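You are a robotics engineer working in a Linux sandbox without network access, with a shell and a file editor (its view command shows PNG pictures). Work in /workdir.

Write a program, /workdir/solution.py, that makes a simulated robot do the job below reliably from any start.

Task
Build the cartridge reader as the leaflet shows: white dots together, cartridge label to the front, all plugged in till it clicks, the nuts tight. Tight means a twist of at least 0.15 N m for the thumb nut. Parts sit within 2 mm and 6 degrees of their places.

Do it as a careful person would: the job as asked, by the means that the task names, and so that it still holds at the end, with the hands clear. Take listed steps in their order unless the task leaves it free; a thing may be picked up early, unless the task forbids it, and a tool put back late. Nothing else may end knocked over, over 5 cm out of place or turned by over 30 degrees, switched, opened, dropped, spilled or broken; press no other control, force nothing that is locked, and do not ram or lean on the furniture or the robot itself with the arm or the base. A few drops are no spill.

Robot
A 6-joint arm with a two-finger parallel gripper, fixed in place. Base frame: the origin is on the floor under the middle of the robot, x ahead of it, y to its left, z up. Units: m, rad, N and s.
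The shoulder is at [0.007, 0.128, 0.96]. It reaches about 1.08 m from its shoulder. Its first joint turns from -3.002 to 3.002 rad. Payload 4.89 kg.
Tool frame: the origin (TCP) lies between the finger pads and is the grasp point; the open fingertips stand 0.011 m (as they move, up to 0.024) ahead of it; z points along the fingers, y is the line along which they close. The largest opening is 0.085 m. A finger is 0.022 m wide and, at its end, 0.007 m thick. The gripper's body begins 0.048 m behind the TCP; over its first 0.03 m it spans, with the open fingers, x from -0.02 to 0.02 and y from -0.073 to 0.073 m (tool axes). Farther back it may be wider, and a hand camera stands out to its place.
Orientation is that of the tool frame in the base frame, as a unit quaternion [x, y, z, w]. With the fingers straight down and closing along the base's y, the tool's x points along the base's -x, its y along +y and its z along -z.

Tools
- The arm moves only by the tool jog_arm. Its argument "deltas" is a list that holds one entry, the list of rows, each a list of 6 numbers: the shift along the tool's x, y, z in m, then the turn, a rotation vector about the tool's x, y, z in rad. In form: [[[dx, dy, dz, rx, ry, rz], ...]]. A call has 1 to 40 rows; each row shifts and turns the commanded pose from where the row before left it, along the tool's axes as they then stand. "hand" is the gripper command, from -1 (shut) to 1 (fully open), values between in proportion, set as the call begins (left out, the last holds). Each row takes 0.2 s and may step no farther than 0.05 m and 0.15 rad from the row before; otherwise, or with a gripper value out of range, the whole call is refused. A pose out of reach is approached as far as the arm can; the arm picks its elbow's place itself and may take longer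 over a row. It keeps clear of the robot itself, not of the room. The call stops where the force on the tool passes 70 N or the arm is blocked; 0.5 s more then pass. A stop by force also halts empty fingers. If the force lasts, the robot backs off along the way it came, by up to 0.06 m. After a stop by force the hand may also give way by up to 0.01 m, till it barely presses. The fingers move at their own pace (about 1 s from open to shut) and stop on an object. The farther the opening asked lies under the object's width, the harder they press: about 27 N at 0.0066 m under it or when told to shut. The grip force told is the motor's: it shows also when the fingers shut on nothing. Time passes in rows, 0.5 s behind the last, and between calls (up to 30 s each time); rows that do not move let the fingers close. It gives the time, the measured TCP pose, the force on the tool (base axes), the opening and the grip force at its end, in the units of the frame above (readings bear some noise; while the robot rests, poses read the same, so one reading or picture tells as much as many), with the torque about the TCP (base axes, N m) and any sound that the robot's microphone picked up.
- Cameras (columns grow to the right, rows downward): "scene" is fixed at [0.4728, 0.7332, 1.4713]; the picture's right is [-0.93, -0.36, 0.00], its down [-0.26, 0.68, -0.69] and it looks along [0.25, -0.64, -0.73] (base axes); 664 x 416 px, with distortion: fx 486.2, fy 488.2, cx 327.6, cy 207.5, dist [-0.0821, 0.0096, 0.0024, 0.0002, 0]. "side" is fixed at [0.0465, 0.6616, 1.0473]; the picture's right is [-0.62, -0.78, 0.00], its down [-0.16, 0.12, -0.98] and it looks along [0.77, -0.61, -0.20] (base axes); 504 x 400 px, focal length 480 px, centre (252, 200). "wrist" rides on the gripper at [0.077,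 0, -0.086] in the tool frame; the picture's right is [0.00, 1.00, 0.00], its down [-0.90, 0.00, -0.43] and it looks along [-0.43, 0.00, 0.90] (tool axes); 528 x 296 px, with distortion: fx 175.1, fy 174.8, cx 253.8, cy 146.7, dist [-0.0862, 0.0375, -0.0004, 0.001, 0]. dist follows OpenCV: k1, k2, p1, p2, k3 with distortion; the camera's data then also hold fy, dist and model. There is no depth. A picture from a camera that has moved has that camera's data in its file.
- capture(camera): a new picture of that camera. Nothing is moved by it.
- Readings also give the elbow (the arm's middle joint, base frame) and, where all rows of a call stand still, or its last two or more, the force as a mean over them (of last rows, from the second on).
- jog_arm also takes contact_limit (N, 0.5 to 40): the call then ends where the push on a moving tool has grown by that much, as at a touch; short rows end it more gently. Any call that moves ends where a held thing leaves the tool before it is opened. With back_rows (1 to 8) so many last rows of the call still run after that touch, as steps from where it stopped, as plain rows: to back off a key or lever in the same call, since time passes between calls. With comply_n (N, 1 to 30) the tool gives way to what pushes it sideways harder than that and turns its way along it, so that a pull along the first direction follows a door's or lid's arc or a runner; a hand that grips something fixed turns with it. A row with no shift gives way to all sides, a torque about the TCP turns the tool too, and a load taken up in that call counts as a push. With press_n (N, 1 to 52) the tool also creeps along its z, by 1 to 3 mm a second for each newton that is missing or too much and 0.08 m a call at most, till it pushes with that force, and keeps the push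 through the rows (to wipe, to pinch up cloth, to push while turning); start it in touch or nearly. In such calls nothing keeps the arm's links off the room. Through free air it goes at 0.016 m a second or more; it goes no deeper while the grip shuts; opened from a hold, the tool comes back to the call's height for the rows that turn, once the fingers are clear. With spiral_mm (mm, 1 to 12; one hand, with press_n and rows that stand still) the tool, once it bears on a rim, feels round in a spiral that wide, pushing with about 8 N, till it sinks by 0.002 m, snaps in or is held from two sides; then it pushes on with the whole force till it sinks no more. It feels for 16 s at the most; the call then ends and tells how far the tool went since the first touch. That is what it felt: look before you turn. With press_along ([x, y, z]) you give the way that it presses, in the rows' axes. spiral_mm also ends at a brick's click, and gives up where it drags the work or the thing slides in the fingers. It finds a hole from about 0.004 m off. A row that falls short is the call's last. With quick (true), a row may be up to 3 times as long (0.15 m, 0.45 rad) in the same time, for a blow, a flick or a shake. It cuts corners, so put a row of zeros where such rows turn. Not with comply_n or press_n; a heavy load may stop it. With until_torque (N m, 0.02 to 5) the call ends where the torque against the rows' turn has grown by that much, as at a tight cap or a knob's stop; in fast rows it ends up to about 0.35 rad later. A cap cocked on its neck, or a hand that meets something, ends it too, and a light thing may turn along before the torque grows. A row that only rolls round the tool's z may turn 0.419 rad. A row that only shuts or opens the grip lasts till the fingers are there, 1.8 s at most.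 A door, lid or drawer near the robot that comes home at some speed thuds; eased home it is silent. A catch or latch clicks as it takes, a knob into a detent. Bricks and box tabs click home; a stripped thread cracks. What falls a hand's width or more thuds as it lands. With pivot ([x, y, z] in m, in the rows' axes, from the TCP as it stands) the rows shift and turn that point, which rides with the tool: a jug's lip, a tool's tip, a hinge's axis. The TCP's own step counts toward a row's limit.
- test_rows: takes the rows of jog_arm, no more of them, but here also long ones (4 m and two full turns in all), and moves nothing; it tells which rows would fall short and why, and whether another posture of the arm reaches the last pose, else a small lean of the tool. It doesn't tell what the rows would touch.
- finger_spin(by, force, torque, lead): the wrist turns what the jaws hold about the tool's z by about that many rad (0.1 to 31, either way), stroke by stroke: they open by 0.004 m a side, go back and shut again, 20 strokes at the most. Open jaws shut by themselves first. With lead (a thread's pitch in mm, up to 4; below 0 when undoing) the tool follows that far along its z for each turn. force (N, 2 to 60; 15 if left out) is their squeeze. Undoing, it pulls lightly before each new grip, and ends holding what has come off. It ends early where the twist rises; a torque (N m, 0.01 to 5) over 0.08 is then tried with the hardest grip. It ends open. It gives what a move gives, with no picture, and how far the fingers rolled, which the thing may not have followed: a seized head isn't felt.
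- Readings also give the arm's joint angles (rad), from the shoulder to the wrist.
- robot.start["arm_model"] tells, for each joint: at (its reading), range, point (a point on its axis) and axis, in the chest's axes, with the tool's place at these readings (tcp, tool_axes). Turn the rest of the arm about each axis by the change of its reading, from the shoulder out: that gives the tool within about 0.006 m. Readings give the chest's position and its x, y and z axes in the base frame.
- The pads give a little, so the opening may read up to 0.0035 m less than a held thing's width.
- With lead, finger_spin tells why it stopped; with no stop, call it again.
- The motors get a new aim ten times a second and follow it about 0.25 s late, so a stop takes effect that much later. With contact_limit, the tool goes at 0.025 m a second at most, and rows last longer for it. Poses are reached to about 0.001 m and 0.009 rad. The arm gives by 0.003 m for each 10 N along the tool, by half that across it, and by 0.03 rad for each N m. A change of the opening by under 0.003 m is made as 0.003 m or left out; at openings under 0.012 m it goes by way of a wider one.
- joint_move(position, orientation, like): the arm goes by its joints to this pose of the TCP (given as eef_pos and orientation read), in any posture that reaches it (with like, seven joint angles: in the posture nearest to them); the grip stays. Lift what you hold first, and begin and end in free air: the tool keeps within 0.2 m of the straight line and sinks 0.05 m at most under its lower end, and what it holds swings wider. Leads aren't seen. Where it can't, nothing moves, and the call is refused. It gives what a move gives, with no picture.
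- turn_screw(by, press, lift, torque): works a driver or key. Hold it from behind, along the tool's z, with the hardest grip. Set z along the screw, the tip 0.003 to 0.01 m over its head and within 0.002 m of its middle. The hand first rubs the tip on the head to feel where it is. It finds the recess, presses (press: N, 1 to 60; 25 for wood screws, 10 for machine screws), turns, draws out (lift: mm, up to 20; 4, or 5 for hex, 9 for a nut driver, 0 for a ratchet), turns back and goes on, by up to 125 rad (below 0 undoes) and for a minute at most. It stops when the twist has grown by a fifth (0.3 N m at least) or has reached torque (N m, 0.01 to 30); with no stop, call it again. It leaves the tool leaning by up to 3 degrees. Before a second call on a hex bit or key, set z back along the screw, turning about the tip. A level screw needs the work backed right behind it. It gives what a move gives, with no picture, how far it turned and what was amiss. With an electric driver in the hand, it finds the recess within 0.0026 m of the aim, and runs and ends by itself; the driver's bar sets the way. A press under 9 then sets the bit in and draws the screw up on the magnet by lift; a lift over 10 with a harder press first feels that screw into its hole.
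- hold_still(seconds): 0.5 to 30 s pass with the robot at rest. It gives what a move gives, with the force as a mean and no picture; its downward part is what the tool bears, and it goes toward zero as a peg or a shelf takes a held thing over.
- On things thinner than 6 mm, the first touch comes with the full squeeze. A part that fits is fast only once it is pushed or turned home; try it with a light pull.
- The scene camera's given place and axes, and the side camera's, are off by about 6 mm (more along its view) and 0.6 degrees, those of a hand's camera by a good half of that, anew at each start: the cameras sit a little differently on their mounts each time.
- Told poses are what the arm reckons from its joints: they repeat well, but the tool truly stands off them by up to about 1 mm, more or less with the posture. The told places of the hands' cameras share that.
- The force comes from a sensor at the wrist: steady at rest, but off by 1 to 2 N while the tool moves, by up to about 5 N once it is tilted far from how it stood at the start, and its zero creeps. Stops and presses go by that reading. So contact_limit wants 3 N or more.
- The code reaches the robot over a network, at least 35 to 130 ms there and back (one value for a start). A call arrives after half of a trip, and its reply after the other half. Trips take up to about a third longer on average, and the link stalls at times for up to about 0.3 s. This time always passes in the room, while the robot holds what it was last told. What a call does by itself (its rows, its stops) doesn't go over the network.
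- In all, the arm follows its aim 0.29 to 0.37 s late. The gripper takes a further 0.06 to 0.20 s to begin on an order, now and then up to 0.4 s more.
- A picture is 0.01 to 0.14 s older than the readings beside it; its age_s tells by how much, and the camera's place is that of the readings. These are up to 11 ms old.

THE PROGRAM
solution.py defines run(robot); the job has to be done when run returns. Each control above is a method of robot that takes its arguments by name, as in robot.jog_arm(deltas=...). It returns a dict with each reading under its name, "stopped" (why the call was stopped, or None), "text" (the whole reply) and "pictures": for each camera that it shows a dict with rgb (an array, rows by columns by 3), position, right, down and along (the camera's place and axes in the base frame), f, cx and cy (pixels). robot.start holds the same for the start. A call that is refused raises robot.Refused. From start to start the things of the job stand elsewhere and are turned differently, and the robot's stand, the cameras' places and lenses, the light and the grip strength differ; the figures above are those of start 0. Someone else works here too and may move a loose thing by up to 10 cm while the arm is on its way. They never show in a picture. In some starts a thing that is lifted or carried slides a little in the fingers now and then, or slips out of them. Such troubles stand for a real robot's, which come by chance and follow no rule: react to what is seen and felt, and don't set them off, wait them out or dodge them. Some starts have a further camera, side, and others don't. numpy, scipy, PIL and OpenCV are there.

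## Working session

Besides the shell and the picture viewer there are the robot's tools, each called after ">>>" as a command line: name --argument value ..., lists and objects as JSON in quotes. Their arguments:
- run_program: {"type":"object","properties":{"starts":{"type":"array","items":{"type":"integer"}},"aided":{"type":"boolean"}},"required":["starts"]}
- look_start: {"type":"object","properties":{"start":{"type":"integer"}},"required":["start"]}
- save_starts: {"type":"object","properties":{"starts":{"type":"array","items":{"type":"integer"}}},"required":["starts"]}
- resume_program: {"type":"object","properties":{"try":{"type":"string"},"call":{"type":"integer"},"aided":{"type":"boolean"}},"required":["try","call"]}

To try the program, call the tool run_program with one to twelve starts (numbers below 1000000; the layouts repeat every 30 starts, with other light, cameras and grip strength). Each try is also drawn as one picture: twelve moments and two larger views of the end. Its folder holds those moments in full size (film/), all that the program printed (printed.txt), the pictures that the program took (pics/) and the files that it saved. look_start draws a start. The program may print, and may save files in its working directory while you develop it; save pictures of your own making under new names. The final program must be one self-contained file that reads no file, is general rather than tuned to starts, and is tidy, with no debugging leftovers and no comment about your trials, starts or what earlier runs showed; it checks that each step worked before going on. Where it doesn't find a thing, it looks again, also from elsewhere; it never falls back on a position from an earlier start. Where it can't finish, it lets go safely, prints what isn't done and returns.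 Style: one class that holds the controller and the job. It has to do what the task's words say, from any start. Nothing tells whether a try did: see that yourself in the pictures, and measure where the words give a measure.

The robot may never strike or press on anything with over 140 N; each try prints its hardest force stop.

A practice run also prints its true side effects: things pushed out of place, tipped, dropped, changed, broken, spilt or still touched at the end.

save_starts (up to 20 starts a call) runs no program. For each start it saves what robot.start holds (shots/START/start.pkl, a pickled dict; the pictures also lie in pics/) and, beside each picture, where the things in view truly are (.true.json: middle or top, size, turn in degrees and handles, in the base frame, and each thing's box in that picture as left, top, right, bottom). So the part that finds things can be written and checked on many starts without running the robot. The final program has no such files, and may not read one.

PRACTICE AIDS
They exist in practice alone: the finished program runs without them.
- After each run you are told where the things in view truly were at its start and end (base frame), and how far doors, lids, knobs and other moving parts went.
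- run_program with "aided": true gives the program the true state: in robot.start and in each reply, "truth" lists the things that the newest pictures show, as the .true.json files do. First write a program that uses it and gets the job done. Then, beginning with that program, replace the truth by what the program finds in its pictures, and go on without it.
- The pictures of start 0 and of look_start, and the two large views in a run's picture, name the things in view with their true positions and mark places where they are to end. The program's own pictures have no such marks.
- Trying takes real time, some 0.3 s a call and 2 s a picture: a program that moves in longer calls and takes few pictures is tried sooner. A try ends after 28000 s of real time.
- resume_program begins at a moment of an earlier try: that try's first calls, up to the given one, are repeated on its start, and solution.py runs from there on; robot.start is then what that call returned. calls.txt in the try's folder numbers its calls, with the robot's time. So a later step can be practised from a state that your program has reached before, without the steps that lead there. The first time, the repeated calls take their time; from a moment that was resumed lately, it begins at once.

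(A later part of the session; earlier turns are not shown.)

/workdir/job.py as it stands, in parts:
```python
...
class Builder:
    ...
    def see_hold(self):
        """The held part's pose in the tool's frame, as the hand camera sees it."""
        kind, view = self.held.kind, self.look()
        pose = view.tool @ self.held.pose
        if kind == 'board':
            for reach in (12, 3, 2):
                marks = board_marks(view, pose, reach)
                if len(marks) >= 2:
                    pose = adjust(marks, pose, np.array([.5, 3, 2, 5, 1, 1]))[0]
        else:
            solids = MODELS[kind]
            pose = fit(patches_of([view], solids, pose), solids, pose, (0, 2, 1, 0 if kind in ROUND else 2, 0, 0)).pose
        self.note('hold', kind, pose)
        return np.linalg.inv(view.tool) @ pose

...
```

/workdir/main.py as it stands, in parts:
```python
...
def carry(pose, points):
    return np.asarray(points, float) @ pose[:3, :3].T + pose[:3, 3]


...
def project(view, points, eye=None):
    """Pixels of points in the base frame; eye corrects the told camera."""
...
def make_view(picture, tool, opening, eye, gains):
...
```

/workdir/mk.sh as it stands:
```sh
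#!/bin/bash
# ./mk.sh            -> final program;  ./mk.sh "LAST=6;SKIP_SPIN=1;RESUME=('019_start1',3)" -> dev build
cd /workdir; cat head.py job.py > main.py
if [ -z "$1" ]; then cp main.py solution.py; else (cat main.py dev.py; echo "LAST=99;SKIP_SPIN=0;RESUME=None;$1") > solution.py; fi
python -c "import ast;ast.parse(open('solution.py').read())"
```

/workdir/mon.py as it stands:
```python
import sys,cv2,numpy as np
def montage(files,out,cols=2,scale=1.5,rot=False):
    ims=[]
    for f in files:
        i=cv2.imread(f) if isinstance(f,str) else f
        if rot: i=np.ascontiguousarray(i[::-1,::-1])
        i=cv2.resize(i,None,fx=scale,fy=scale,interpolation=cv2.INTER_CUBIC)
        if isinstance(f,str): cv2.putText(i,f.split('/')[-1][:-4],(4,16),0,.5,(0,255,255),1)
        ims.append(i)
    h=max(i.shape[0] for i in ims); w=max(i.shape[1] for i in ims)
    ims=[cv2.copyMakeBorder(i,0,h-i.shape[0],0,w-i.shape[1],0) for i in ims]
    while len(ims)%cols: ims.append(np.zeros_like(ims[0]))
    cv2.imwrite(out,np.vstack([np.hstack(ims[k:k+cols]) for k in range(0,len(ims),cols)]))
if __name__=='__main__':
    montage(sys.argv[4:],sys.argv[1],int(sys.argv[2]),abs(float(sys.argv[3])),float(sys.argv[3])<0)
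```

```bash
cd /workdir; cat runs/019_start1/out.txt runs/019_start7/out.txt | cut -c1-250
```

```text
== step 0 after call 0 time 0 cpu 0
2 p2 survey
eye [-4.75  2.77  4.55  0.01 -0.03  0.23 -0.89 -1.   -0.25] base [735.5  37.  743.8] yaw 0.11 cover True
== step 1 after call 39 time 51 cpu 4
60 p23 free spacer [621.4 228.9 749. ] yaw 0.0 tilt 1.7 | err [ 0.4  0.9 -0. ] yaw 0 true tilt 0
60 p23 found spacer [621.4 228.8 749. ] yaw 0.0 tilt 0.0 | err [ 0.4  0.8 -0. ] yaw 0 true tilt 0
72 p24 gripped spacer [621.4 228.8 749. ] yaw -80.5 tilt 0.0 | err [ 0.4  0.8 -0. ] yaw 0 true tilt 0
72 p25 hold spacer [621.3 229.8 748.1] yaw -80.4 tilt 0.1 | err [ 0.3  0.8 -0.9] yaw 0 true tilt 0
78 p26 hold spacer [789.4 113.8 810. ] yaw -80.4 tilt 0.1 | err [ 1.4  0.8 -2. ] yaw 0 true tilt 0
78 p26 slide spacer [-0.   1.1 -1.4  0.  -0.  -0. ] [-0.   1.2 -2.6  0.   0.   0. ]
    80 #60 jog_ar {'contact_limit': 4} [788.4 113.7 826.9] [0.5, -0.4, 0.4] w12.8 ['stopped in row 3: the force on the tool changed by as much as was aske']
80 p26 touch spacer 46.9
    87 #61 jog_ar {'press_n': 8, 'spiral_mm': 5} [787.9 111.8 780.5] [-0.1, -0.1, 0.5] w12.8 ['the tool went since the first touch: [-0.0004, -0.002, -0.0465]', 'stopped in row 6: it sank and bears again, or is held from two sides; ']
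87 p26 spiral spacer [-0.2 -0.4 -0.5  0.4 -0.2 -0.1]
91 p26 done spacer [787.4 112.1 758.8] yaw 0.1 tilt 0.0 | err [ -0.6  -0.9 -53.2] yaw 0 true tilt 0
== step 2 after call 63 time 91 cpu 5
103 p30 free spacer [567.4   4.9 744.5] yaw 90.7 tilt 1.8 | err [ 0.4  0.9 -0.5] yaw 0 true tilt 0
103 p30 found spacer [567.5   5.  744.5] yaw 90.7 tilt 0.0 | err [ 0.5  1.  -0.5] yaw 0 true tilt 0
115 p31 gripped spacer [567.5   5.  744.5] yaw -104.6 tilt 0.0 | err [ 0.5  1.  -0.5] yaw 0 true tilt 0
115 p32 hold spacer [567.7   5.1 744.9] yaw -104.5 tilt 0.3 | err [ 0.7  0.1 -0.1] yaw 0 true tilt 0
121 p33 hold spacer [684.6 111.9 809.4] yaw -104.5 tilt 0.2 | err [ 1.6 -0.1 -2.6] yaw 0 true tilt 0
121 p33 slide spacer [-0.   1.3 -2.2 -0.   0.   0. ] [-0.   1.5 -1.9 -0.   0.  -0. ]
125 p33 touch spacer -0.2
128 p33 done spacer [683.4 111.9 758.8] yaw 0.1 tilt 0.0 | err [  0.4  -0.1 -53.2] yaw 0 true tilt 0
FINISHED
== step 0 after call 0 time 0 cpu 0
2 p2 survey
eye [-2.65 -0.37  7.06 -0.06  0.39 -0.45 -0.96 -1.29 -0.21] base [685.5 135.6 744. ] yaw 0.40 cover True
== step 1 after call 39 time 51 cpu 4
60 p23 free spacer [517.2 150.3 744.9] yaw 0.0 tilt 1.9 | err [ 0.2 -0.7 -0.1] yaw 0 true tilt 0
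60 p23 found spacer [517.2 150.1 744.8] yaw 0.0 tilt 0.0 | err [ 0.2 -0.9 -0.2] yaw 0 true tilt 0
71 p24 gripped spacer [517.2 150.1 744.8] yaw -87.9 tilt 0.0 | err [ 0.2 -0.9 -0.2] yaw 0 true tilt 0
71 p25 hold spacer [517.5 149.9 743.8] yaw -87.9 tilt 0.0 | err [ 0.5 -0.1 -1.2] yaw 0 true tilt 1
77 p26 hold spacer [739.2 211.9 807.2] yaw -87.9 tilt 0.0 | err [ 4.2 -0.1 -4.8] yaw 0 true tilt 1
77 p26 slide spacer [ 0.   3.  -3.8  0.   0.   0. ] [-0.   3.3 -5.1  0.   0.   0. ]
    79 #60 jog_ar {'contact_limit': 4} [734.9 211.7 829.9] [-0.4, 0.4, 1.5] w12.8 ['stopped in row 3: the force on the tool changed by as much as was aske']
79 p26 touch spacer 46.1
    86 #61 jog_ar {'press_n': 8, 'spiral_mm': 5} [736.5 210.8 783.4] [-0.5, 1.3, 1.2] w12.8 ['the tool went since the first touch: [0.0014, -0.0009, -0.0464]', 'stopped in row 6: it sank and bears again, or is held from two sides; ']
86 p26 spiral spacer [-0.3 -0.1  0.4 -0.1 -0.2  0.1]
88 p26 done spacer [737.  210.9 759. ] yaw 0.4 tilt 0.0 | err [  2.   -1.1 -53. ] yaw 0 true tilt 1
== step 2 after call 63 time 88 cpu 5
102 p30 free spacer [556.5  41.9 749. ] yaw 0.0 tilt 1.7 | err [ 0.5 -0.1 -0. ] yaw 0 true tilt 0
102 p30 found spacer [556.5  41.8 749. ] yaw 0.0 tilt 0.0 | err [ 0.5 -0.2 -0. ] yaw 0 true tilt 0
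113 p31 gripped spacer [556.5  41.8 749. ] yaw -100.7 tilt 0.0 | err [ 0.5 -0.2 -0. ] yaw 0 true tilt 0
113 p32 hold spacer [557.6  42.  747.2] yaw -100.6 tilt 0.2 | err [ 1.6  0.  -1.8] yaw 0 true tilt 0
119 p33 hold spacer [635.2 209.6 808.4] yaw -100.6 tilt 0.2 | err [ 3.2 -0.4 -3.6] yaw 0 true tilt 0
119 p33 slide spacer [ 0.   1.  -1.7  0.   0.  -0. ] [ 0.   2.1 -3.2 -0.  -0.   0. ]
    121 #87 jog_ar {'contact_limit': 4} [633.7 210.1 824.2] [-0.7, 1.1, 0.7] w12.4 ['stopped in row 3: the force on the tool changed by as much as was aske']
121 p33 touch spacer 45.1
    133 #88 jog_ar {'press_n': 8, 'spiral_mm': 5} [634.2 211.8 778.3] [-0.3, 0.5, 1.5] w12.0 ['the tool went since the first touch: [0.0001, 0.0013, 0.0]', 'stopped in row 6: it sank and bears again, or is held from two sides; ']
133 p33 spiral spacer [-0.5  1.8  0.8  0.4 -0.4 -0. ]
135 p33 done spacer [633.  210.2 759. ] yaw 0.4 tilt 0.0 | err [  1.    0.2 -53. ] yaw 0 true tilt 0
FINISHED
```

```bash
cd /workdir && sed -i 's/(0, 2, 1, 0 if kind in ROUND else 2, 0, 0)/(0, 2, 0, 0, 0, 0)/' job.py && ./mk.sh "SKIP_SPIN=1"
```

```text
(no output)
```

>>> run_program --starts '[1,2,3,6,7,14,17,23]' --aided true

```text
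start 1: the program ran to its end; ended at 428 s after 284 calls; force stops 0; side effects: none; picture: runs/020_start1/film.png
truly, at the start (base frame, m): spacer middle [0.568, -0.116, 0.747], turned 132.0 degrees; spacer middle [0.621, 0.228, 0.749], turned 100.0 degrees; spacer middle [0.571, 0.107, 0.748], turned 92.0 degrees; spacer middle [0.567, 0.004, 0.745], turned 76.0 degrees; reader board middle [0.8, 0.251, 0.771], turned -90.0 degrees; clear cover middle [0.824, -0.192, 0.759], turned -172.0 degrees; memory chip middle [0.685, 0.186, 0.748], turned -90.0 degrees; memory chip middle [0.582, 0.185, 0.748], turned -162.0 degrees; controller module middle [0.569, 0.25, 0.75], turned 142.0 degrees; display module middle [0.664, 0.254, 0.75], turned 12.0 degrees; thumb nut middle [0.667, -0.121, 0.75], turned -161.0 degrees; thumb nut middle [0.685, -0.159, 0.75], turned -90.0 degrees; thumb nut middle [0.625, -0.104, 0.75], turned -90.0 degrees; thumb nut middle [0.637, -0.171, 0.75], turned 137.0 degrees; menu knob middle [0.651, -0.334, 0.747], turned -112.0 degrees; game cartridge middle [0.685, -0.226, 0.773], turned -90.0 degrees
truly, at the end (base frame, m): spacer middle [0.683, -0.039, 0.759], turned 86.0 degrees; spacer middle [0.787, 0.111, 0.759], turned 100.0 degrees; spacer middle [0.787, -0.039, 0.759], turned 111.0 degrees; spacer middle [0.683, 0.111, 0.759], turned 76.0 degrees; reader board middle [0.801, 0.251, 0.771], turned -90.0 degrees; clear cover middle [0.824, -0.192, 0.759], turned -173.0 degrees; memory chip middle [0.685, 0.186, 0.748], turned -90.0 degrees; memory chip middle [0.582, 0.185, 0.748], turned -162.0 degrees; controller module middle [0.569, 0.25, 0.75], turned 143.0 degrees; display module middle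 [0.664, 0.254, 0.75], turned 12.0 degrees; thumb nut middle [0.667, -0.121, 0.75], turned -161.0 degrees; thumb nut middle [0.685, -0.159, 0.75], turned -90.0 degrees; thumb nut middle [0.643, -0.052, 0.75], turned -89.0 degrees; thumb nut middle [0.637, -0.171, 0.75], turned 137.0 degrees; menu knob middle [0.651, -0.334, 0.747], turned -112.0 degrees; game cartridge middle [0.685, -0.226, 0.773], turned -90.0 degrees

start 2: the program ran to its end; ended at 393 s after 260 calls; force stops 0; side effects: none; picture: runs/020_start2/film.png
truly, at the start (base frame, m): spacer middle [0.574, 0.068, 0.749], turned -139.0 degrees; spacer middle [0.521, 0.0, 0.747], turned 109.0 degrees; spacer middle [0.542, 0.047, 0.749], turned 145.0 degrees; spacer middle [0.56, -0.017, 0.749], turned 77.0 degrees; reader board middle [0.762, 0.262, 0.768], turned -179.0 degrees; clear cover middle [0.777, -0.177, 0.761], turned 109.0 degrees; memory chip middle [0.635, 0.186, 0.748], turned -90.0 degrees; memory chip middle [0.53, 0.186, 0.748], turned -162.0 degrees; controller module middle [0.635, 0.261, 0.751], turned -90.0 degrees; display module middle [0.515, 0.33, 0.748], turned -46.0 degrees; thumb nut middle [0.635, -0.104, 0.75], turned -90.0 degrees; thumb nut middle [0.635, -0.159, 0.75], turned -90.0 degrees; thumb nut middle [0.58, -0.115, 0.75], turned 25.0 degrees; thumb nut middle [0.565, -0.172, 0.75], turned 131.0 degrees; menu knob middle [0.687, -0.322, 0.747], turned -117.0 degrees; game cartridge middle [0.635, -0.226, 0.773], turned -90.0 degrees
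truly, at the end (base frame, m): spacer middle [0.633, 0.114, 0.759], turned -139.0 degrees; spacer middle [0.565, 0.001, 0.749], turned 97.0 degrees; spacer middle [0.737, 0.114, 0.759], turned 146.0 degrees; spacer middle [0.737, -0.036, 0.759], turned 77.0 degrees; reader board middle [0.763, 0.265, 0.768], turned -179.0 degrees; clear cover middle [0.777, -0.174, 0.761], turned 108.0 degrees; memory chip middle [0.636, 0.189, 0.748], turned -90.0 degrees; memory chip middle [0.531, 0.19, 0.748], turned -162.0 degrees; controller module middle [0.636, 0.264, 0.751], turned -90.0 degrees; display module middle [0.516, 0.332, 0.748], turned -42.0 degrees; thumb nut middle [0.635, -0.101, 0.75], turned -90.0 degrees; thumb nut middle [0.635, -0.156, 0.75], turned -90.0 degrees; thumb nut middle [0.58, -0.111, 0.75], turned 25.0 degrees; thumb nut middle [0.565, -0.168, 0.75], turned 130.0 degrees; menu knob middle [0.687, -0.322, 0.747], turned -117.0 degrees; game cartridge middle [0.635, -0.223, 0.773], turned -90.0 degrees

start 3: the program ran to its end; ended at 194 s after 133 calls; force stops 0; side effects: none; picture: runs/020_start3/film.png
truly, at the start (base frame, m): spacer middle [0.52, 0.039, 0.749], turned -3.0 degrees; spacer middle [0.495, 0.15, 0.749], turned 140.0 degrees; spacer middle [0.584, -0.022, 0.749], turned -87.0 degrees; spacer middle [0.468, 0.216, 0.747], turned -170.0 degrees; reader board middle [0.714, 0.356, 0.771], turned 11.0 degrees; clear cover middle [0.7, -0.129, 0.761], turned -90.0 degrees; memory chip middle [0.608, 0.199, 0.748], turned -163.0 degrees; memory chip middle [0.467, -0.005, 0.747], turned 12.0 degrees; controller module middle [0.585, 0.311, 0.751], turned -90.0 degrees; display module middle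 [0.489, 0.342, 0.75], turned 102.0 degrees; thumb nut middle [0.585, -0.054, 0.75], turned -90.0 degrees; thumb nut middle [0.569, -0.116, 0.75], turned -47.0 degrees; thumb nut middle [0.525, -0.054, 0.75], turned -90.0 degrees; thumb nut middle [0.525, -0.109, 0.75], turned -90.0 degrees; menu knob middle [0.495, -0.168, 0.751], turned -164.0 degrees; game cartridge middle [0.585, -0.176, 0.773], turned -90.0 degrees
truly, at the end (base frame, m): spacer middle [0.52, 0.039, 0.749], turned -3.0 degrees; spacer middle [0.495, 0.15, 0.749], turned 140.0 degrees; spacer middle [0.584, -0.022, 0.749], turned -87.0 degrees; spacer middle [0.468, 0.216, 0.747], turned -170.0 degrees; reader board middle [0.714, 0.356, 0.771], turned 11.0 degrees; clear cover middle [0.7, -0.129, 0.761], turned -90.0 degrees; memory chip middle [0.608, 0.199, 0.748], turned -163.0 degrees; memory chip middle [0.467, -0.005, 0.747], turned 12.0 degrees; controller module middle [0.585, 0.311, 0.751], turned -90.0 degrees; display module middle [0.489, 0.342, 0.75], turned 102.0 degrees; thumb nut middle [0.585, -0.054, 0.75], turned -90.0 degrees; thumb nut middle [0.569, -0.116, 0.75], turned -47.0 degrees; thumb nut middle [0.525, -0.054, 0.75], turned -90.0 degrees; thumb nut middle [0.525, -0.109, 0.75], turned -90.0 degrees; menu knob middle [0.495, -0.168, 0.751], turned -164.0 degrees; game cartridge middle [0.585, -0.176, 0.773], turned -90.0 degrees

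start 6: the program ran to its end; ended at 216 s after 135 calls; force stops 0; side effects: none; picture: runs/020_start6/film.png
truly, at the start (base frame, m): spacer middle [0.794, 0.25, 0.749], turned -64.0 degrees; spacer middle [0.609, 0.073, 0.749], turned 31.0 degrees; spacer middle [0.59, 0.112, 0.749], turned -58.0 degrees; spacer middle [0.615, 0.191, 0.749], turned -36.0 degrees; reader board middle [0.807, 0.345, 0.769], turned -176.0 degrees; clear cover middle [0.813, -0.122, 0.761], turned 75.0 degrees; memory chip middle [0.697, 0.248, 0.748], turned -40.0 degrees; memory chip middle [0.603, 0.256, 0.748], turned 85.0 degrees; controller module middle [0.685, 0.311, 0.751], turned -90.0 degrees; display module middle [0.578, 0.312, 0.748], turned 73.0 degrees; thumb nut middle [0.685, -0.054, 0.75], turned -90.0 degrees; thumb nut middle [0.685, -0.109, 0.75], turned -90.0 degrees; thumb nut middle [0.643, -0.064, 0.75], turned 134.0 degrees; thumb nut middle [0.625, -0.109, 0.75], turned -90.0 degrees; menu knob middle [0.613, -0.202, 0.751], turned 151.0 degrees; game cartridge middle [0.685, -0.176, 0.773], turned -90.0 degrees
truly, at the end (base frame, m): spacer middle [0.798, 0.249, 0.749], turned -65.0 degrees; spacer middle [0.609, 0.074, 0.749], turned 31.0 degrees; spacer middle [0.59, 0.113, 0.749], turned -58.0 degrees; spacer middle [0.615, 0.192, 0.749], turned -36.0 degrees; reader board middle [0.807, 0.345, 0.769], turned -176.0 degrees; clear cover middle [0.813, -0.121, 0.761], turned 75.0 degrees; memory chip middle [0.697, 0.249, 0.748], turned -40.0 degrees; memory chip middle [0.603, 0.257, 0.748], turned 85.0 degrees; controller module middle [0.685, 0.311, 0.751], turned -90.0 degrees; display module middle [0.577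, 0.313, 0.748], turned 73.0 degrees; thumb nut middle [0.685, -0.053, 0.75], turned -90.0 degrees; thumb nut middle [0.685, -0.108, 0.75], turned -90.0 degrees; thumb nut middle [0.643, -0.063, 0.75], turned 134.0 degrees; thumb nut middle [0.625, -0.108, 0.75], turned -90.0 degrees; menu knob middle [0.613, -0.201, 0.751], turned 151.0 degrees; game cartridge middle [0.685, -0.175, 0.773], turned -90.0 degrees

start 7: the program ran to its end; ended at 348 s after 245 calls; force stops 0; side effects: none; picture: runs/020_start7/film.png
truly, at the start (base frame, m): spacer middle [0.556, 0.042, 0.749], turned -160.0 degrees; spacer middle [0.517, 0.151, 0.745], turned -89.0 degrees; spacer middle [0.666, -0.026, 0.749], turned -166.0 degrees; spacer middle [0.516, 0.225, 0.746], turned 98.0 degrees; reader board middle [0.761, 0.371, 0.771], turned -93.0 degrees; clear cover middle [0.75, -0.079, 0.761], turned -90.0 degrees; memory chip middle [0.653, 0.251, 0.748], turned 18.0 degrees; memory chip middle [0.534, -0.012, 0.748], turned 90.0 degrees; controller module middle [0.635, 0.361, 0.751], turned -90.0 degrees; display module middle [0.521, 0.36, 0.75], turned -9.0 degrees; thumb nut middle [0.65, 0.015, 0.75], turned -37.0 degrees; thumb nut middle [0.635, -0.059, 0.75], turned -90.0 degrees; thumb nut middle [0.575, -0.004, 0.75], turned -90.0 degrees; thumb nut middle [0.575, -0.059, 0.75], turned -90.0 degrees; menu knob middle [0.528, -0.22, 0.747], turned 50.0 degrees; game cartridge middle [0.635, -0.126, 0.773], turned -90.0 degrees
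truly, at the end (base frame, m): spacer middle [0.633, 0.212, 0.759], turned -89.0 degrees; spacer middle [0.632, 0.061, 0.759], turned -96.0 degrees; reader board middle [0.685, 0.136, 0.784], turned -90.0 degrees; clear cover middle [0.75, -0.079, 0.761], turned -90.0 degrees; memory chip middle [0.653, 0.251, 0.748], turned 18.0 degrees; memory chip middle [0.534, -0.012, 0.748], turned 90.0 degrees; controller module middle [0.635, 0.361, 0.751], turned -90.0 degrees; display module middle [0.521, 0.36, 0.75], turned -9.0 degrees; thumb nut middle [0.65, 0.015, 0.75], turned -37.0 degrees; thumb nut middle [0.635, -0.059, 0.75], turned -90.0 degrees; thumb nut middle [0.575, -0.004, 0.75], turned -90.0 degrees; thumb nut middle [0.575, -0.059, 0.75], turned -90.0 degrees; menu knob middle [0.528, -0.22, 0.747], turned 50.0 degrees; game cartridge middle [0.635, -0.126, 0.773], turned -90.0 degrees; microfibre cloth middle [0.885, 0.612, 0.755], its own corners [[0.969, 0.58, 0.749], [0.907, 0.635, 0.741], [0.765, 0.661, 0.741], [0.906, 0.509, 0.741]], 26% lying open; cartridge reader leaflet middle [1.01, 0.253, 0.873], turned -80.0 degrees

start 14: the program ran to its end; ended at 469 s after 261 calls; force stops 0; side effects: none; picture: runs/020_start14/film.png
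truly, at the start (base frame, m): spacer middle [0.59, 0.168, 0.749], turned 102.0 degrees; spacer middle [0.59, 0.059, 0.749], turned -150.0 degrees; spacer middle [0.595, -0.021, 0.749], turned 106.0 degrees; spacer middle [0.581, 0.009, 0.749], turned 100.0 degrees; reader board middle [0.804, 0.277, 0.768], turned -5.0 degrees; clear cover middle [0.8, -0.179, 0.761], turned -90.0 degrees; memory chip middle [0.685, 0.186, 0.748], turned -90.0 degrees; memory chip middle [0.587, 0.203, 0.748], turned -11.0 degrees; controller module middle [0.571, 0.284, 0.748], turned -76.0 degrees; display module middle [0.603, 0.351, 0.748], turned -179.0 degrees; thumb nut middle [0.685, -0.104, 0.75], turned -90.0 degrees; thumb nut middle [0.685, -0.159, 0.75], turned -90.0 degrees; thumb nut middle [0.625, -0.104, 0.75], turned -90.0 degrees; thumb nut middle [0.623, -0.142, 0.75], turned -168.0 degrees; menu knob middle [0.619, -0.294, 0.747], turned 29.0 degrees; game cartridge middle [0.685, -0.226, 0.773], turned -90.0 degrees
truly, at the end (base frame, m): spacer middle [0.792, -0.035, 0.759], turned 41.0 degrees; spacer middle [0.679, 0.108, 0.759], turned -148.0 degrees; spacer middle [0.783, 0.116, 0.759], turned 129.0 degrees; spacer middle [0.689, -0.041, 0.759], turned 104.0 degrees; reader board middle [0.844, 0.134, 0.788], turned -89.0 degrees; clear cover middle [0.8, -0.179, 0.761], turned -90.0 degrees; memory chip middle [0.685, 0.186, 0.748], turned -90.0 degrees; memory chip middle [0.587, 0.203, 0.748], turned -11.0 degrees; controller module middle [0.571, 0.284, 0.748], turned -76.0 degrees; display module middle [0.603, 0.351, 0.748], turned -179.0 degrees; thumb nut middle [0.685, -0.104, 0.75], turned -90.0 degrees; thumb nut middle [0.685, -0.159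, 0.75], turned -90.0 degrees; thumb nut middle [0.625, -0.104, 0.75], turned -90.0 degrees; thumb nut middle [0.623, -0.142, 0.75], turned -168.0 degrees; menu knob middle [0.619, -0.294, 0.747], turned 29.0 degrees; game cartridge middle [0.685, -0.226, 0.773], turned -90.0 degrees

start 17: the program ran to its end; ended at 327 s after 235 calls; force stops 0; side effects: none; picture: runs/020_start17/film.png
truly, at the start (base frame, m): spacer middle [0.698, 0.081, 0.749], turned -60.0 degrees; spacer middle [0.694, 0.003, 0.749], turned -6.0 degrees; spacer middle [0.728, 0.251, 0.749], turned 25.0 degrees; spacer middle [0.743, 0.066, 0.749], turned -143.0 degrees; reader board middle [0.9, 0.351, 0.771], turned -90.0 degrees; clear cover middle [0.887, -0.067, 0.761], turned -98.0 degrees; memory chip middle [0.771, 0.259, 0.748], turned -178.0 degrees; memory chip middle [0.667, 0.285, 0.746], turned -125.0 degrees; controller module middle [0.785, 0.361, 0.751], turned -90.0 degrees; display module middle [0.671, 0.394, 0.748], turned 67.0 degrees; thumb nut middle [0.785, -0.004, 0.75], turned -90.0 degrees; thumb nut middle [0.785, -0.059, 0.75], turned -90.0 degrees; thumb nut middle [0.725, -0.004, 0.75], turned -90.0 degrees; thumb nut middle [0.71, -0.053, 0.75], turned 56.0 degrees; menu knob middle [0.704, -0.103, 0.751], turned 54.0 degrees; game cartridge middle [0.785, -0.126, 0.773], turned -90.0 degrees
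truly, at the end (base frame, m): spacer middle [0.787, 0.206, 0.759], turned -63.0 degrees; spacer middle [0.881, 0.064, 0.759], turned 16.0 degrees; spacer middle [0.899, 0.062, 0.759], turned 44.0 degrees; spacer middle [0.89, 0.212, 0.759], turned -138.0 degrees; reader board middle [0.9, 0.351, 0.771], turned -90.0 degrees; clear cover middle [0.887, -0.067, 0.761], turned -98.0 degrees; memory chip middle [0.771, 0.259, 0.748], turned -178.0 degrees; memory chip middle [0.667, 0.285, 0.746], turned -125.0 degrees; controller module middle [0.785, 0.361, 0.751], turned -90.0 degrees; display module middle [0.671, 0.394, 0.748], turned 67.0 degrees; thumb nut middle [0.785, -0.004, 0.75], turned -90.0 degrees; thumb nut middle [0.785, -0.059, 0.75], turned -90.0 degrees; thumb nut middle [0.725, -0.004, 0.75], turned -90.0 degrees; thumb nut middle [0.71, -0.053, 0.75], turned 56.0 degrees; menu knob middle [0.704, -0.103, 0.751], turned 54.0 degrees; game cartridge middle [0.785, -0.126, 0.773], turned -90.0 degrees

start 23: the program ran to its end; ended at 469 s after 273 calls; force stops 0; side effects: none; picture: runs/020_start23/film.png
truly, at the start (base frame, m): spacer middle [0.605, 0.159, 0.749], turned 72.0 degrees; spacer middle [0.604, 0.074, 0.749], turned 119.0 degrees; spacer middle [0.564, 0.189, 0.746], turned -97.0 degrees; spacer middle [0.586, 0.236, 0.749], turned 40.0 degrees; reader board middle [0.8, 0.351, 0.771], turned -90.0 degrees; clear cover middle [0.826, -0.079, 0.759], turned 165.0 degrees; memory chip middle [0.677, 0.259, 0.748], turned 22.0 degrees; memory chip middle [0.583, 0.306, 0.748], turned -21.0 degrees; controller module middle [0.685, 0.361, 0.751], turned -90.0 degrees; display module middle [0.589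, 0.368, 0.75], turned 67.0 degrees; thumb nut middle [0.685, -0.004, 0.75], turned -90.0 degrees; thumb nut middle [0.685, -0.059, 0.75], turned -90.0 degrees; thumb nut middle [0.644, 0.003, 0.75], turned 77.0 degrees; thumb nut middle [0.625, -0.059, 0.75], turned -90.0 degrees; menu knob middle [0.618, -0.223, 0.747], turned 131.0 degrees; game cartridge middle [0.685, -0.126, 0.773], turned -90.0 degrees
truly, at the end (base frame, m): spacer middle [0.689, 0.211, 0.759], turned 65.0 degrees; spacer middle [0.793, 0.205, 0.759], turned 110.0 degrees; spacer middle [0.679, 0.062, 0.759], turned 34.0 degrees; spacer middle [0.783, 0.055, 0.759], turned 34.0 degrees; reader board middle [0.845, 0.211, 0.791], turned -90.0 degrees; clear cover middle [0.827, -0.079, 0.759], turned 165.0 degrees; memory chip middle [0.677, 0.259, 0.748], turned 22.0 degrees; memory chip middle [0.583, 0.306, 0.748], turned -21.0 degrees; controller module middle [0.685, 0.361, 0.751], turned -90.0 degrees; display module middle [0.589, 0.368, 0.75], turned 67.0 degrees; thumb nut middle [0.685, -0.004, 0.75], turned -90.0 degrees; thumb nut middle [0.685, -0.059, 0.75], turned -90.0 degrees; thumb nut middle [0.644, 0.003, 0.75], turned 77.0 degrees; thumb nut middle [0.625, -0.059, 0.75], turned -90.0 degrees; menu knob middle [0.618, -0.223, 0.747], turned 131.0 degrees; game cartridge middle [0.685, -0.126, 0.773], turned -90.0 degrees
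```

```bash
cd /workdir; cat > sh.sh <<'E'
#!/bin/bash
# compact log view: sh.sh run start [from] [to]
sed -e "s/stopped in row [0-9]*: the force on the tool changed by as much as was aske/TOUCH/; s/stopped in row [0-9]*: it sank and bears again, or is held from two sides; /SANK/; s/the tool went since the first touch/went/; s/jog_ar //; s/'contact_limit'/lim/; s/'press_n'/P/; s/'spiral_mm'/sp/; s/  */ /g" runs/$1_start$2/out.txt | cut -c1-230 | sed -n "${3:-1},${4:-\$}p"
E
chmod +x sh.sh; for s in 3 6; do ./sh.sh 020 $s | head -30; done; ./sh.sh 020 17 | grep -v -e hold -e free -e gripped | head -70
```

```text
== step 0 after call 0 time 0 cpu 0
2 p2 survey
eye [ 0.55 0.26 -3.51 0.04 -0.31 -0.11 -0.88 -0.77 -0.58] base [636.3 85.6 743.3] yaw 0.05 cover True
== step 1 after call 39 time 51 cpu 4
59 p23 free spacer [521.1 38.7 748.6] yaw 89.7 tilt 1.7 | err [ 1.1 -0.3 -0.4] yaw 0 true tilt 0
59 p23 found spacer [521.1 38.8 748.7] yaw 89.7 tilt 0.0 | err [ 1.1 -0.2 -0.3] yaw 0 true tilt 0
 69 #51 {lim: 6} [520.9 39.8 772.6] [-0.6, -0.5, 1.1] w24.4 ['stopped in row 15: the force on the tool changed by as much as was ask']
The spacer has to be fetched again: the fingers met something.
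84 p28 free spacer [521.3 38.6 748.6] yaw 179.4 tilt 1.8 | err [ 1.3 -0.4 -0.4] yaw 0 true tilt 0
84 p28 found spacer [521.3 38.8 748.7] yaw 179.4 tilt 0.0 | err [ 1.3 -0.2 -0.3] yaw 0 true tilt 0
 94 #67 {lim: 6} [521.7 38.7 772.8] [-0.2, 0.5, 1.0] w24.4 ['stopped in row 15: the force on the tool changed by as much as was ask']
The spacer has to be fetched again: the fingers met something.
108 p33 free spacer [521.3 38.8 748.6] yaw 1.2 tilt 1.1 | err [ 1.3 -0.2 -0.4] yaw 0 true tilt 0
108 p33 found spacer [521.3 38.9 748.6] yaw 1.2 tilt 0.0 | err [ 1.3 -0.1 -0.4] yaw 0 true tilt 0
 118 #83 {lim: 6} [521.4 39.2 772.7] [-0.4, 0.4, 1.0] w24.4 ['stopped in row 15: the force on the tool changed by as much as was ask']
The spacer has to be fetched again: the fingers met something.
132 p38 free spacer [521.2 38.7 748.6] yaw 90.0 tilt 1.5 | err [ 1.2 -0.3 -0.4] yaw 0 true tilt 0
132 p38 found spacer [521.3 38.8 748.6] yaw 90.0 tilt 0.0 | err [ 1.3 -0.2 -0.4] yaw 0 true tilt 0
 142 #99 {lim: 6} [521.7 38.9 772.8] [-0.7, 0.2, 0.7] w24.4 ['stopped in row 15: the force on the tool changed by as much as was ask']
The spacer has to be fetched again: the fingers met something.
157 p43 free spacer [521.3 38.8 748.6] yaw -89.9 tilt 1.2 | err [ 1.3 -0.2 -0.4] yaw 0 true tilt 0
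157 p43 found spacer [521.3 38.8 748.6] yaw -89.9 tilt 0.0 | err [ 1.3 -0.2 -0.4] yaw 0 true tilt 0
 167 #115 {lim: 6} [521.3 38.8 772.8] [-0.4, 0.5, 1.1] w24.4 ['stopped in row 15: the force on the tool changed by as much as was ask']
The spacer has to be fetched again: the fingers met something.
181 p48 free spacer [521.5 38.6 748.6] yaw -90.0 tilt 1.5 | err [ 1.5 -0.4 -0.4] yaw 0 true tilt 0
181 p48 found spacer [521.4 38.6 748.6] yaw -90.0 tilt 0.0 | err [ 1.4 -0.4 -0.4] yaw 0 true tilt 0
 191 #131 {lim: 6} [521.8 39. 772.7] [-0.5, -0.1, 0.4] w24.4 ['stopped in row 15: the force on the tool changed by as much as was ask']
The spacer has to be fetched again: the fingers met something.
Not finished: the spacer couldn't be put in its place.
== step 0 after call 0 time 0 cpu 0
2 p2 survey
eye [-0.54 1.76 -5.26 -0.09 -0.12 -0.2 -0.77 -0.81 -0.1 ] base [734.5 85.1 743.1] yaw 0.11 cover True
== step 1 after call 39 time 53 cpu 4
62 p23 free spacer [793.3 249.1 748.5] yaw 89.8 tilt 1.2 | err [-0.7 -0.9 -0.5] yaw 0 true tilt 0
62 p23 found spacer [793.4 249.1 748.5] yaw 89.8 tilt 0.0 | err [-0.6 -0.9 -0.5] yaw 0 true tilt 0
78 p24 gripped spacer [793.4 249.1 748.5] yaw -81.1 tilt 0.0 | err [-0.6 -0.9 -0.5] yaw 0 true tilt 0
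The spacer has to be fetched again: the grip missed it.
90 p28 free spacer [794.9 247.8 748.5] yaw -90.1 tilt 1.7 | err [-0.1 -1.2 -0.5] yaw 0 true tilt 0
90 p28 found spacer [794.8 247.7 748.4] yaw -90.1 tilt 0.0 | err [-0.2 -1.3 -0.6] yaw 0 true tilt 0
106 p29 gripped spacer [794.8 247.7 748.4] yaw -81.2 tilt 0.0 | err [-0.2 -1.3 -0.6] yaw 0 true tilt 0
The spacer has to be fetched again: the grip missed it.
117 p33 free spacer [795.2 247.8 748.3] yaw 89.4 tilt 0.9 | err [-0.8 -1.2 -0.7] yaw 0 true tilt 0
117 p33 found spacer [795.2 247.9 748.3] yaw 89.4 tilt 0.0 | err [-0.8 -1.1 -0.7] yaw 0 true tilt 0
131 p34 gripped spacer [795.2 247.9 748.3] yaw -81.2 tilt 0.0 | err [-0.8 -1.1 -0.7] yaw 0 true tilt 0
The spacer has to be fetched again: the grip missed it.
143 p38 free spacer [795.9 248. 748.6] yaw -90.0 tilt 1.2 | err [-0.1 -1. -0.4] yaw 0 true tilt 0
143 p38 found spacer [795.9 248. 748.6] yaw -90.0 tilt 0.0 | err [-0.1 -1. -0.4] yaw 0 true tilt 0
 155 #100 {'hand': -1.0} [795.6 246.1 767.3] [0.9, 0.0, 1.0] w16.5 ['stopped in row 1: the held thing left the tool; the commanded pose is ']
155 p39 gripped spacer [795.9 248. 748.6] yaw -81.2 tilt 0.0 | err [-0.1 -1. -0.4] yaw 0 true tilt 0
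The spacer has to be fetched again: the grip missed it.
170 p43 free spacer [796.3 248. 748.4] yaw -90.1 tilt 1.9 | err [-0.7 -1. -0.6] yaw 0 true tilt 0
170 p43 found spacer [796.3 247.8 748.4] yaw -90.1 tilt 0.0 | err [-0.7 -1.2 -0.6] yaw 0 true tilt 0
186 p44 gripped spacer [796.3 247.8 748.4] yaw -81.3 tilt 0.0 | err [-0.7 -1.2 -0.6] yaw 0 true tilt 0
The spacer has to be fetched again: the grip missed it.
198 p48 free spacer [796.7 248.1 748.5] yaw -89.6 tilt 1.2 | err [-0.3 -0.9 -0.5] yaw 0 true tilt 0
198 p48 found spacer [796.8 248. 748.5] yaw -89.6 tilt 0.0 | err [-0.2 -1. -0.5] yaw 0 true tilt 0
214 p49 gripped spacer [796.8 248. 748.5] yaw -81.2 tilt 0.0 | err [-0.2 -1. -0.5] yaw 0 true tilt 0
The spacer has to be fetched again: the grip missed it.
Not finished: the spacer couldn't be put in its place.
== step 0 after call 0 time 0 cpu 0
2 p2 survey
eye [-2.1 0.64 2.72 0.01 -0.35 0.18 -0.9 -0.87 0.01] base [835.6 136.2 743.8] yaw -0.10 cover True
== step 1 after call 39 time 53 cpu 4
62 p23 found spacer [743.6 66.3 748.5] yaw -0.0 tilt 0.0 | err [ 0.6 0.3 -0.5] yaw 0 true tilt 0
79 p26 slide spacer [-0. -0.6 0. 0. 0. -0. ] [ 0. -0.2 0. -0. -0. 0. ]
84 p26 touch spacer -0.5
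86 p26 done spacer [887.8 211.1 758.8] yaw -0.1 tilt 0.0 | err [ 0.8 0.1 -53.2] yaw 0 true tilt 0
== step 2 after call 62 time 86 cpu 5
99 p30 found spacer [698.6 81.3 748.4] yaw 89.3 tilt 0.0 | err [ 0.6 0.3 -0.6] yaw 0 true tilt 0
The spacer has to be fetched again: the grip missed it.
130 p39 found spacer [731.7 149.7 748.9] yaw -0.0 tilt 0.0 | err [ 0.7 -0.3 -0.1] yaw 0 true tilt 0
147 p42 slide spacer [ 0. 3.8 -0. -0. -0. -0. ] [ 0. 1.7 -0. 0. -0. -0. ]
 150 #109 {lim: 4} [782.8 212.1 825.4] [0.0, 0.0, 1.5] w12.0 ['TOUCH']
150 p42 touch spacer 46.0
 157 #110 {P: 8, sp: 5} [780.6 211.3 778.8] [0.0, -0.2, 1.6] w12.0 ['went: [-0.0021, -0.0008, -0.0465]', 'SANK']
157 p42 spiral spacer [2.5 0.1 0.6 0.1 0.1 0.3]
160 p42 done spacer [783.8 211.3 758.8] yaw -0.1 tilt 0.0 | err [ -0.2 -0.7 -54.2] yaw 0 true tilt 1
== step 3 after call 112 time 160 cpu 7
173 p46 found spacer [728.7 251.2 749. ] yaw 89.9 tilt 0.0 | err [ 0.7 0.2 -0. ] yaw 0 true tilt 0
191 p49 slide spacer [-0. 0.2 -0. 0. 0. 0. ] [ 0. 0.5 0. 0. -0. 0. ]
 195 #136 {lim: 4} [886.8 61.1 802.5] [-0.2, -0.3, 0.5] w4.8 ['TOUCH']
The spacer has to be fetched again: it slipped out of the fingers.
224 p61 found spacer [694.8 3.3 748.9] yaw -89.9 tilt 0.0 | err [ 0.8 0.3 -0.1] yaw 0 true tilt 0
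242 p64 slide spacer [-0. 0.1 0. 0. 0. -0. ] [ 0. 0.1 0. 0. 0. -0. ]
 246 #176 {lim: 4} [886.7 61.9 788. ] [-0.2, -0.2, 1.3] w12.9 ['stopped in row 11: the force on the tool changed by as much as was ask']
246 p64 touch spacer 9.0
 254 #177 {P: 8, sp: 5} [881.3 63.8 778.6] [-0.8, -0.2, 1.5] w12.3 ['went: [-0.0056, 0.0019, -0.0093]', 'SANK']
254 p64 spiral spacer [ 6.5 1.3 0.4 0.1 -0.2 -1.4]
257 p64 done spacer [887.5 61.1 758.8] yaw -0.1 tilt 0.0 | err [-11.5 -1.9 -0.2] yaw 0 true tilt 0
== step 4 after call 179 time 257 cpu 10
271 p69 survey
286 p75 survey
301 p81 survey
Not finished: the spacer wasn't found.
```

```bash
cd /workdir && export OPENBLAS_NUM_THREADS=1 && cat > pv.py <<'E'
import pickle,sys,cv2,numpy as np
from mon import montage
from main import *
def load(run,s):
    L=[]
    with open(f'runs/{run}_start{s}/log.pkl','rb') as f:
        while True:
            try: L.append(pickle.load(f))
            except EOFError: return L
def view(p,eye=None):
    return make_view(dict(p,rgb=cv2.imdecode(p['rgb'],1)),p['tool'],p['opening'],p['eye'] if eye is None else eye,p['gains'])
def bgr(a): return np.clip(a[...,::-1],0,255).astype(np.uint8)
def crop(p,at=None,r=60,k=3):
    v=view(p); c=project(v,carry(v.tool,[0,0,24]) if at is None else at)
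    return cv2.resize(cv2.getRectSubPix(bgr(v.rgb),(2*r,2*r),tuple(map(float,c))),None,fx=k,fy=k,interpolation=cv2.INTER_CUBIC)[::-1,::-1].copy()
def label(im,t): cv2.putText(im,str(t),(4,16),0,.55,(0,255,255),2); return im
if __name__=='__main__':
    L=load(sys.argv[1],sys.argv[2]); r=int(sys.argv[3]); idx=[int(a) for a in sys.argv[4:]]
    ims=[label(crop(L[i],r=r,k=360/2/r) if r else bgr(view(L[i]).rgb)[::-1,::-1].copy(),i) for i in idx]
    montage(ims,'v/a.png',4 if r else 3,1)
E
./sh.sh 020 17 | grep  -e hold -e gripped | head -30; python pv.py 020 17 50 25 26 41 42 48 49 63 64 65 66 67 68;  ./sh.sh 020 14 | grep -v -e free | cut -c1-170| head -90
```

```text
73 p24 gripped spacer [743.6 66.3 748.5] yaw -95.6 tilt 0.0 | err [ 0.6 0.3 -0.5] yaw 0 true tilt 0
73 p25 hold spacer [743.9 65.8 748.5] yaw -95.5 tilt 0.2 | err [ 0.9 -0.2 -0.5] yaw 0 true tilt 0
79 p26 hold spacer [887.2 211.4 811.2] yaw -95.5 tilt 0.2 | err [ 0.2 0.4 -0.8] yaw 0 true tilt 0
111 p31 gripped spacer [698.6 81.3 748.4] yaw -94.7 tilt 0.0 | err [ 0.6 0.3 -0.6] yaw 0 true tilt 0
142 p40 gripped spacer [731.7 149.7 748.9] yaw -88.6 tilt 0.0 | err [ 0.7 -0.3 -0.1] yaw 0 true tilt 0
142 p41 hold spacer [729.8 154.3 749.2] yaw -88.9 tilt 0.7 | err [-3.2 -0.7 -0.8] yaw 0 true tilt 1
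147 p42 hold spacer [784.9 212.2 812. ] yaw -88.9 tilt 0.1 | err [ 0.9 0.2 -1. ] yaw 0 true tilt 1
185 p47 gripped spacer [728.7 251.2 749. ] yaw -80.1 tilt 0.0 | err [ 0.7 0.2 -0. ] yaw 0 true tilt 0
185 p48 hold spacer [728.9 251.5 749. ] yaw -80.1 tilt 0.2 | err [ 0.9 0.5 -1. ] yaw 0 true tilt 1
191 p49 hold spacer [887.5 61.5 811.2] yaw -80.1 tilt 0.2 | err [ 1.5 0.5 -1.8] yaw 0 true tilt 1
236 p62 gripped spacer [694.8 3.3 748.9] yaw -101.8 tilt 0.0 | err [ 0.8 0.3 -0.1] yaw 0 true tilt 0
236 p63 hold spacer [694.8 3.8 748.9] yaw -101.9 tilt 0.2 | err [-0.2 -0.2 -0.1] yaw 0 true tilt 2
242 p64 hold spacer [886.7 61.9 811.1] yaw -101.9 tilt 0.2 | err [ 0.7 -0.1 -0.9] yaw 0 true tilt 2
== step 0 after call 0 time 0 cpu 0
3 p2 survey
eye [ 1.06 -0.18 -7.09 0.25 -0.11 -0.25 -0.4 -0.84 0.23] base [735.2 37. 743.9] yaw -0.05 cover True
== step 1 after call 39 time 54 cpu 4
63 p23 found spacer [595.4 -19.9 748.9] yaw -179.6 tilt 0.0 | err [ 0.4 1.1 -0.1] yaw 0 true tilt 0
76 p24 gripped spacer [595.4 -19.9 748.9] yaw -121.5 tilt 0.0 | err [ 0.4 1.1 -0.1] yaw 0 true tilt 0
76 p25 hold spacer [596.3 -20. 748.9] yaw -121.8 tilt 0.3 | err [ 0.3 -0. -1.1] yaw 0 true tilt 0
82 p26 hold spacer [787.1 112.6 811.6] yaw -106.8 tilt 0.1 | err [ 1.1 0.6 -1.4] yaw 0 true tilt 0
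82 p26 slide spacer [-0. -0.1 -0. 0. -0. -0. ] [ 0. 0.7 -0. 0. 0. -0. ]
 85 #60 {lim: 4} [785.8 112.5 824.3] [0.1, 0.1, -0.2] w12.8 ['TOUCH']
85 p26 touch spacer 44.9
 96 #61 {P: 8, sp: 5} [785.5 111. 778.3] [0.9, 1.0, 0.0] w12.8 ['went: [-0.0001, -0.0012, 0.0001]', 'SANK']
96 p26 spiral spacer [ 0.4 -1.5 1.1 -0.4 -0.3 -0.2]
99 p26 done spacer [787.3 112. 758.9] yaw -0.1 tilt 0.0 | err [ 1.3 0. -54.1] yaw 0 true tilt 0
== step 2 after call 63 time 99 cpu 5
113 p30 found spacer [590.3 60.2 748.9] yaw -89.4 tilt 0.0 | err [ 0.3 1.2 -0.1] yaw 0 true tilt 0
125 p31 gripped spacer [590.3 60.2 748.9] yaw -98.0 tilt 0.0 | err [ 0.3 1.2 -0.1] yaw 0 true tilt 0
125 p32 hold spacer [590.1 59.8 748.9] yaw -97.9 tilt 0.3 | err [ 0.1 -0.2 -1.1] yaw 0 true tilt 1
130 p33 hold spacer [682.7 111.3 811.6] yaw -97.9 tilt 0.1 | err [-0.3 0.3 -0.4] yaw 0 true tilt 1
130 p33 slide spacer [-0. -0.7 0. -0. -0. -0. ] [-0. -0.8 0. 0. -0. -0. ]
135 p33 touch spacer -0.5
138 p33 done spacer [683.3 112.1 758.9] yaw -0.1 tilt 0.0 | err [ 0.3 1.1 -53.1] yaw 0 true tilt 1
== step 3 after call 89 time 138 cpu 6
151 p37 found spacer [590.2 169.1 749. ] yaw -90.5 tilt 0.0 | err [ 0.2 1.1 -0. ] yaw 0 true tilt 0
161 p38 gripped spacer [590.2 169.1 749. ] yaw -26.1 tilt 0.0 | err [ 0.2 1.1 -0. ] yaw 0 true tilt 0
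161 p39 hold spacer [590.6 169.4 749. ] yaw -26.5 tilt 0.2 | err [ 0.6 1.4 -0. ] yaw 0 true tilt 0
168 p40 hold spacer [785.9 -38.5 811.9] yaw -86.1 tilt 0.0 | err [-0.1 0.5 -1.1] yaw 0 true tilt 0
168 p40 slide spacer [-0. -0.7 -0. -0. 0. -0. ] [-0. -0.2 0. 0. 0. -0. ]
 172 #112 {lim: 4} [787. -38.8 795.7] [0.0, 0.1, -0.6] w12.8 ['stopped in row 10: the force on the tool changed by as much as was ask']
172 p40 touch spacer 16.0
 180 #113 {P: 8, sp: 5} [787.6 -37.6 779.2] [0.3, -1.3, 0.6] w12.8 ['went: [0.0003, 0.0012, 0.0]', 'SANK']
180 p40 spiral spacer [-0.5 0.4 0.5 0.7 -0.3 0.1]
183 p40 done spacer [787.1 -38. 758.9] yaw -0.1 tilt 0.0 | err [ 1.1 1. -54.1] yaw 0 true tilt 0
== step 4 after call 115 time 183 cpu 7
197 p44 found spacer [581.1 10.2 749.2] yaw -90.2 tilt 0.0 | err [0.1 1.2 0.2] yaw 0 true tilt 0
209 p45 gripped spacer [581.1 10.2 749.2] yaw -103.7 tilt 0.0 | err [0.1 1.2 0.2] yaw 0 true tilt 0
209 p46 hold spacer [580.8 10.9 749.2] yaw -103.4 tilt 0.3 | err [-0.2 0.9 0.2] yaw 0 true tilt 0
214 p47 hold spacer [683.2 -37.4 811. ] yaw -103.4 tilt 0.2 | err [0.2 0.6 0. ] yaw 0 true tilt 1
214 p47 slide spacer [-0. 0.3 0. -0. -0. 0. ] [ 0. -0.2 0. -0. -0. 0. ]
 217 #139 {lim: 4} [683.4 -37.9 823.9] [-0.3, 0.0, -0.2] w12.0 ['TOUCH']
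217 p47 touch spacer 45.4
 228 #140 {P: 8, sp: 5} [682.7 -39.3 778.6] [-0.3, 1.2, 0.5] w12.0 ['went: [-0.0006, -0.0012, 0.0]', 'SANK']
228 p47 spiral spacer [ 0.4 -1.5 -0.1 -0.6 -0.3 -0.2]
231 p47 done spacer [683.1 -37.9 758.9] yaw -0.1 tilt 0.0 | err [ 0.1 0.1 -52.1] yaw 0 true tilt 1
== step 5 after call 142 time 231 cpu 9
246 p51 found board [804.3 277. 777. ] yaw 84.8 tilt 4.1 | err [0.3 0. 9. ] yaw -0 true tilt 4
257 p52 gripped board [804.3 277. 777. ] yaw 84.8 tilt 4.1 | err [0.3 0. 9. ] yaw -0 true tilt 4
257 p53 hold board [804.4 277.8 777.5] yaw 84.7 tilt 3.5 | err [0.4 0.8 8.5] yaw -0 true tilt 4
267 p54 hold board [736.1 38. 827.1] yaw 0.2 tilt 1.2 | err [1.1 1. 8.1] yaw 0 true tilt 1
267 p54 slide board [-0.1 1.4 0.3 -0.3 0.5 0.2] [ 0.8 1.3 0.7 -0.4 1. 0. ]
 270 #167 {lim: 4} [773.9 35.3 800.5] [0.0, -0.3, -1.2] w16.0 ['TOUCH']
270 p54 touch board 8.8
 288 #168 {P: 8, sp: 3} [772.8 35.4 798.5] [-9.3, 2.0, 8.2] w16.8 ['went: [-0.0012, 0.0001, -0.0013]']
288 p54 spiral board [ 0.1 -0.9 -6.9 1.4 -0.1 -1.7]
 294 #169 {P: 8, sp: 3} [771.7 36.4 798.5] [-0.2, 1.0, 0.8] w16.8 ['went: [-0.0011, 0.0008, -0.0002]', 'SANK']
294 p54 spiral board [ 1.1 -2. -6.9 -0.1 -0.9 -2.6]
303 p55 hold board [732.9 36. 829.1] yaw 1.2 tilt 1.8 | err [-0.1 1. 9.1] yaw 0 true tilt 2
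303 p55 slide board [ 0.1 0.1 0.2 -1.5 -1.4 0.7] [ 0.2 -1.3 -0. -1.3 -1.9 0.5]
 305 #179 {lim: 4} [775.4 35.5 835.9] [-0.3, -0.2, 0.6] w16.0 ['TOUCH']
305 p55 touch board 45.5
 322 #180 {P: 8, sp: 3} [777.6 36.3 834.2] [-0.4, 1.4, 7.2] w16.0 ['went: [0.0025, 0.0009, -0.0018]']
322 p55 spiral board [ 2.1 2.1 -43.8 -0.2 0. 0.5]
 340 #181 {P: 8, sp: 3} [780.1 36.5 833. ] [-0.7, 0.6, 5.0] w16.0 ['went: [0.0026, 0.0003, -0.0013]']
340 p55 spiral board [ 2.2 4.6 -42.7 -0.1 -0.1 -0.3]
348 p56 hold board [735.3 37.8 829.7] yaw -0.7 tilt 0.3 | err [0.3 0.8 8.7] yaw 0 true tilt 0
348 p56 slide board [ 0.4 1. 3.1 -1.2 -1.4 0. ] [ 0.4 0.8 2.9 0.2 0. -0.6]
 350 #191 {lim: 4} [775. 35.6 832.8] [-0.7, 0.3, 1.3] w16.0 ['TOUCH']
350 p56 touch board 45.3
 368 #192 {P: 8, sp: 3} [777.1 35.8 831.8] [-0.8, 1.6, 8.4] w16.0 ['went: [0.0028, 0.0007, -0.001]']
368 p56 spiral board [ 1.6 2. -44.3 -0. 0.2 0.8]
 385 #193 {P: 8, sp: 3} [779.8 36.2 831. ] [-1.4, 2.1, 7.5] w16.0 ['went: [0.0024, 0.0006, -0.0008]']
385 p56 spiral board [ 2. 4.7 -43.5 0.2 -0.1 -0.8]
 391 #197 {} [871. 134.3 791.6] [0.9, -0.4, 1.4] w0.0 ['stopped in row 3: the held thing left the tool; the commanded pose is ']
The board has to be fetched again: it slipped out of the fingers.
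418 p69 survey
436 p75 survey
451 p81 survey
Not finished: the board wasn't found.
```

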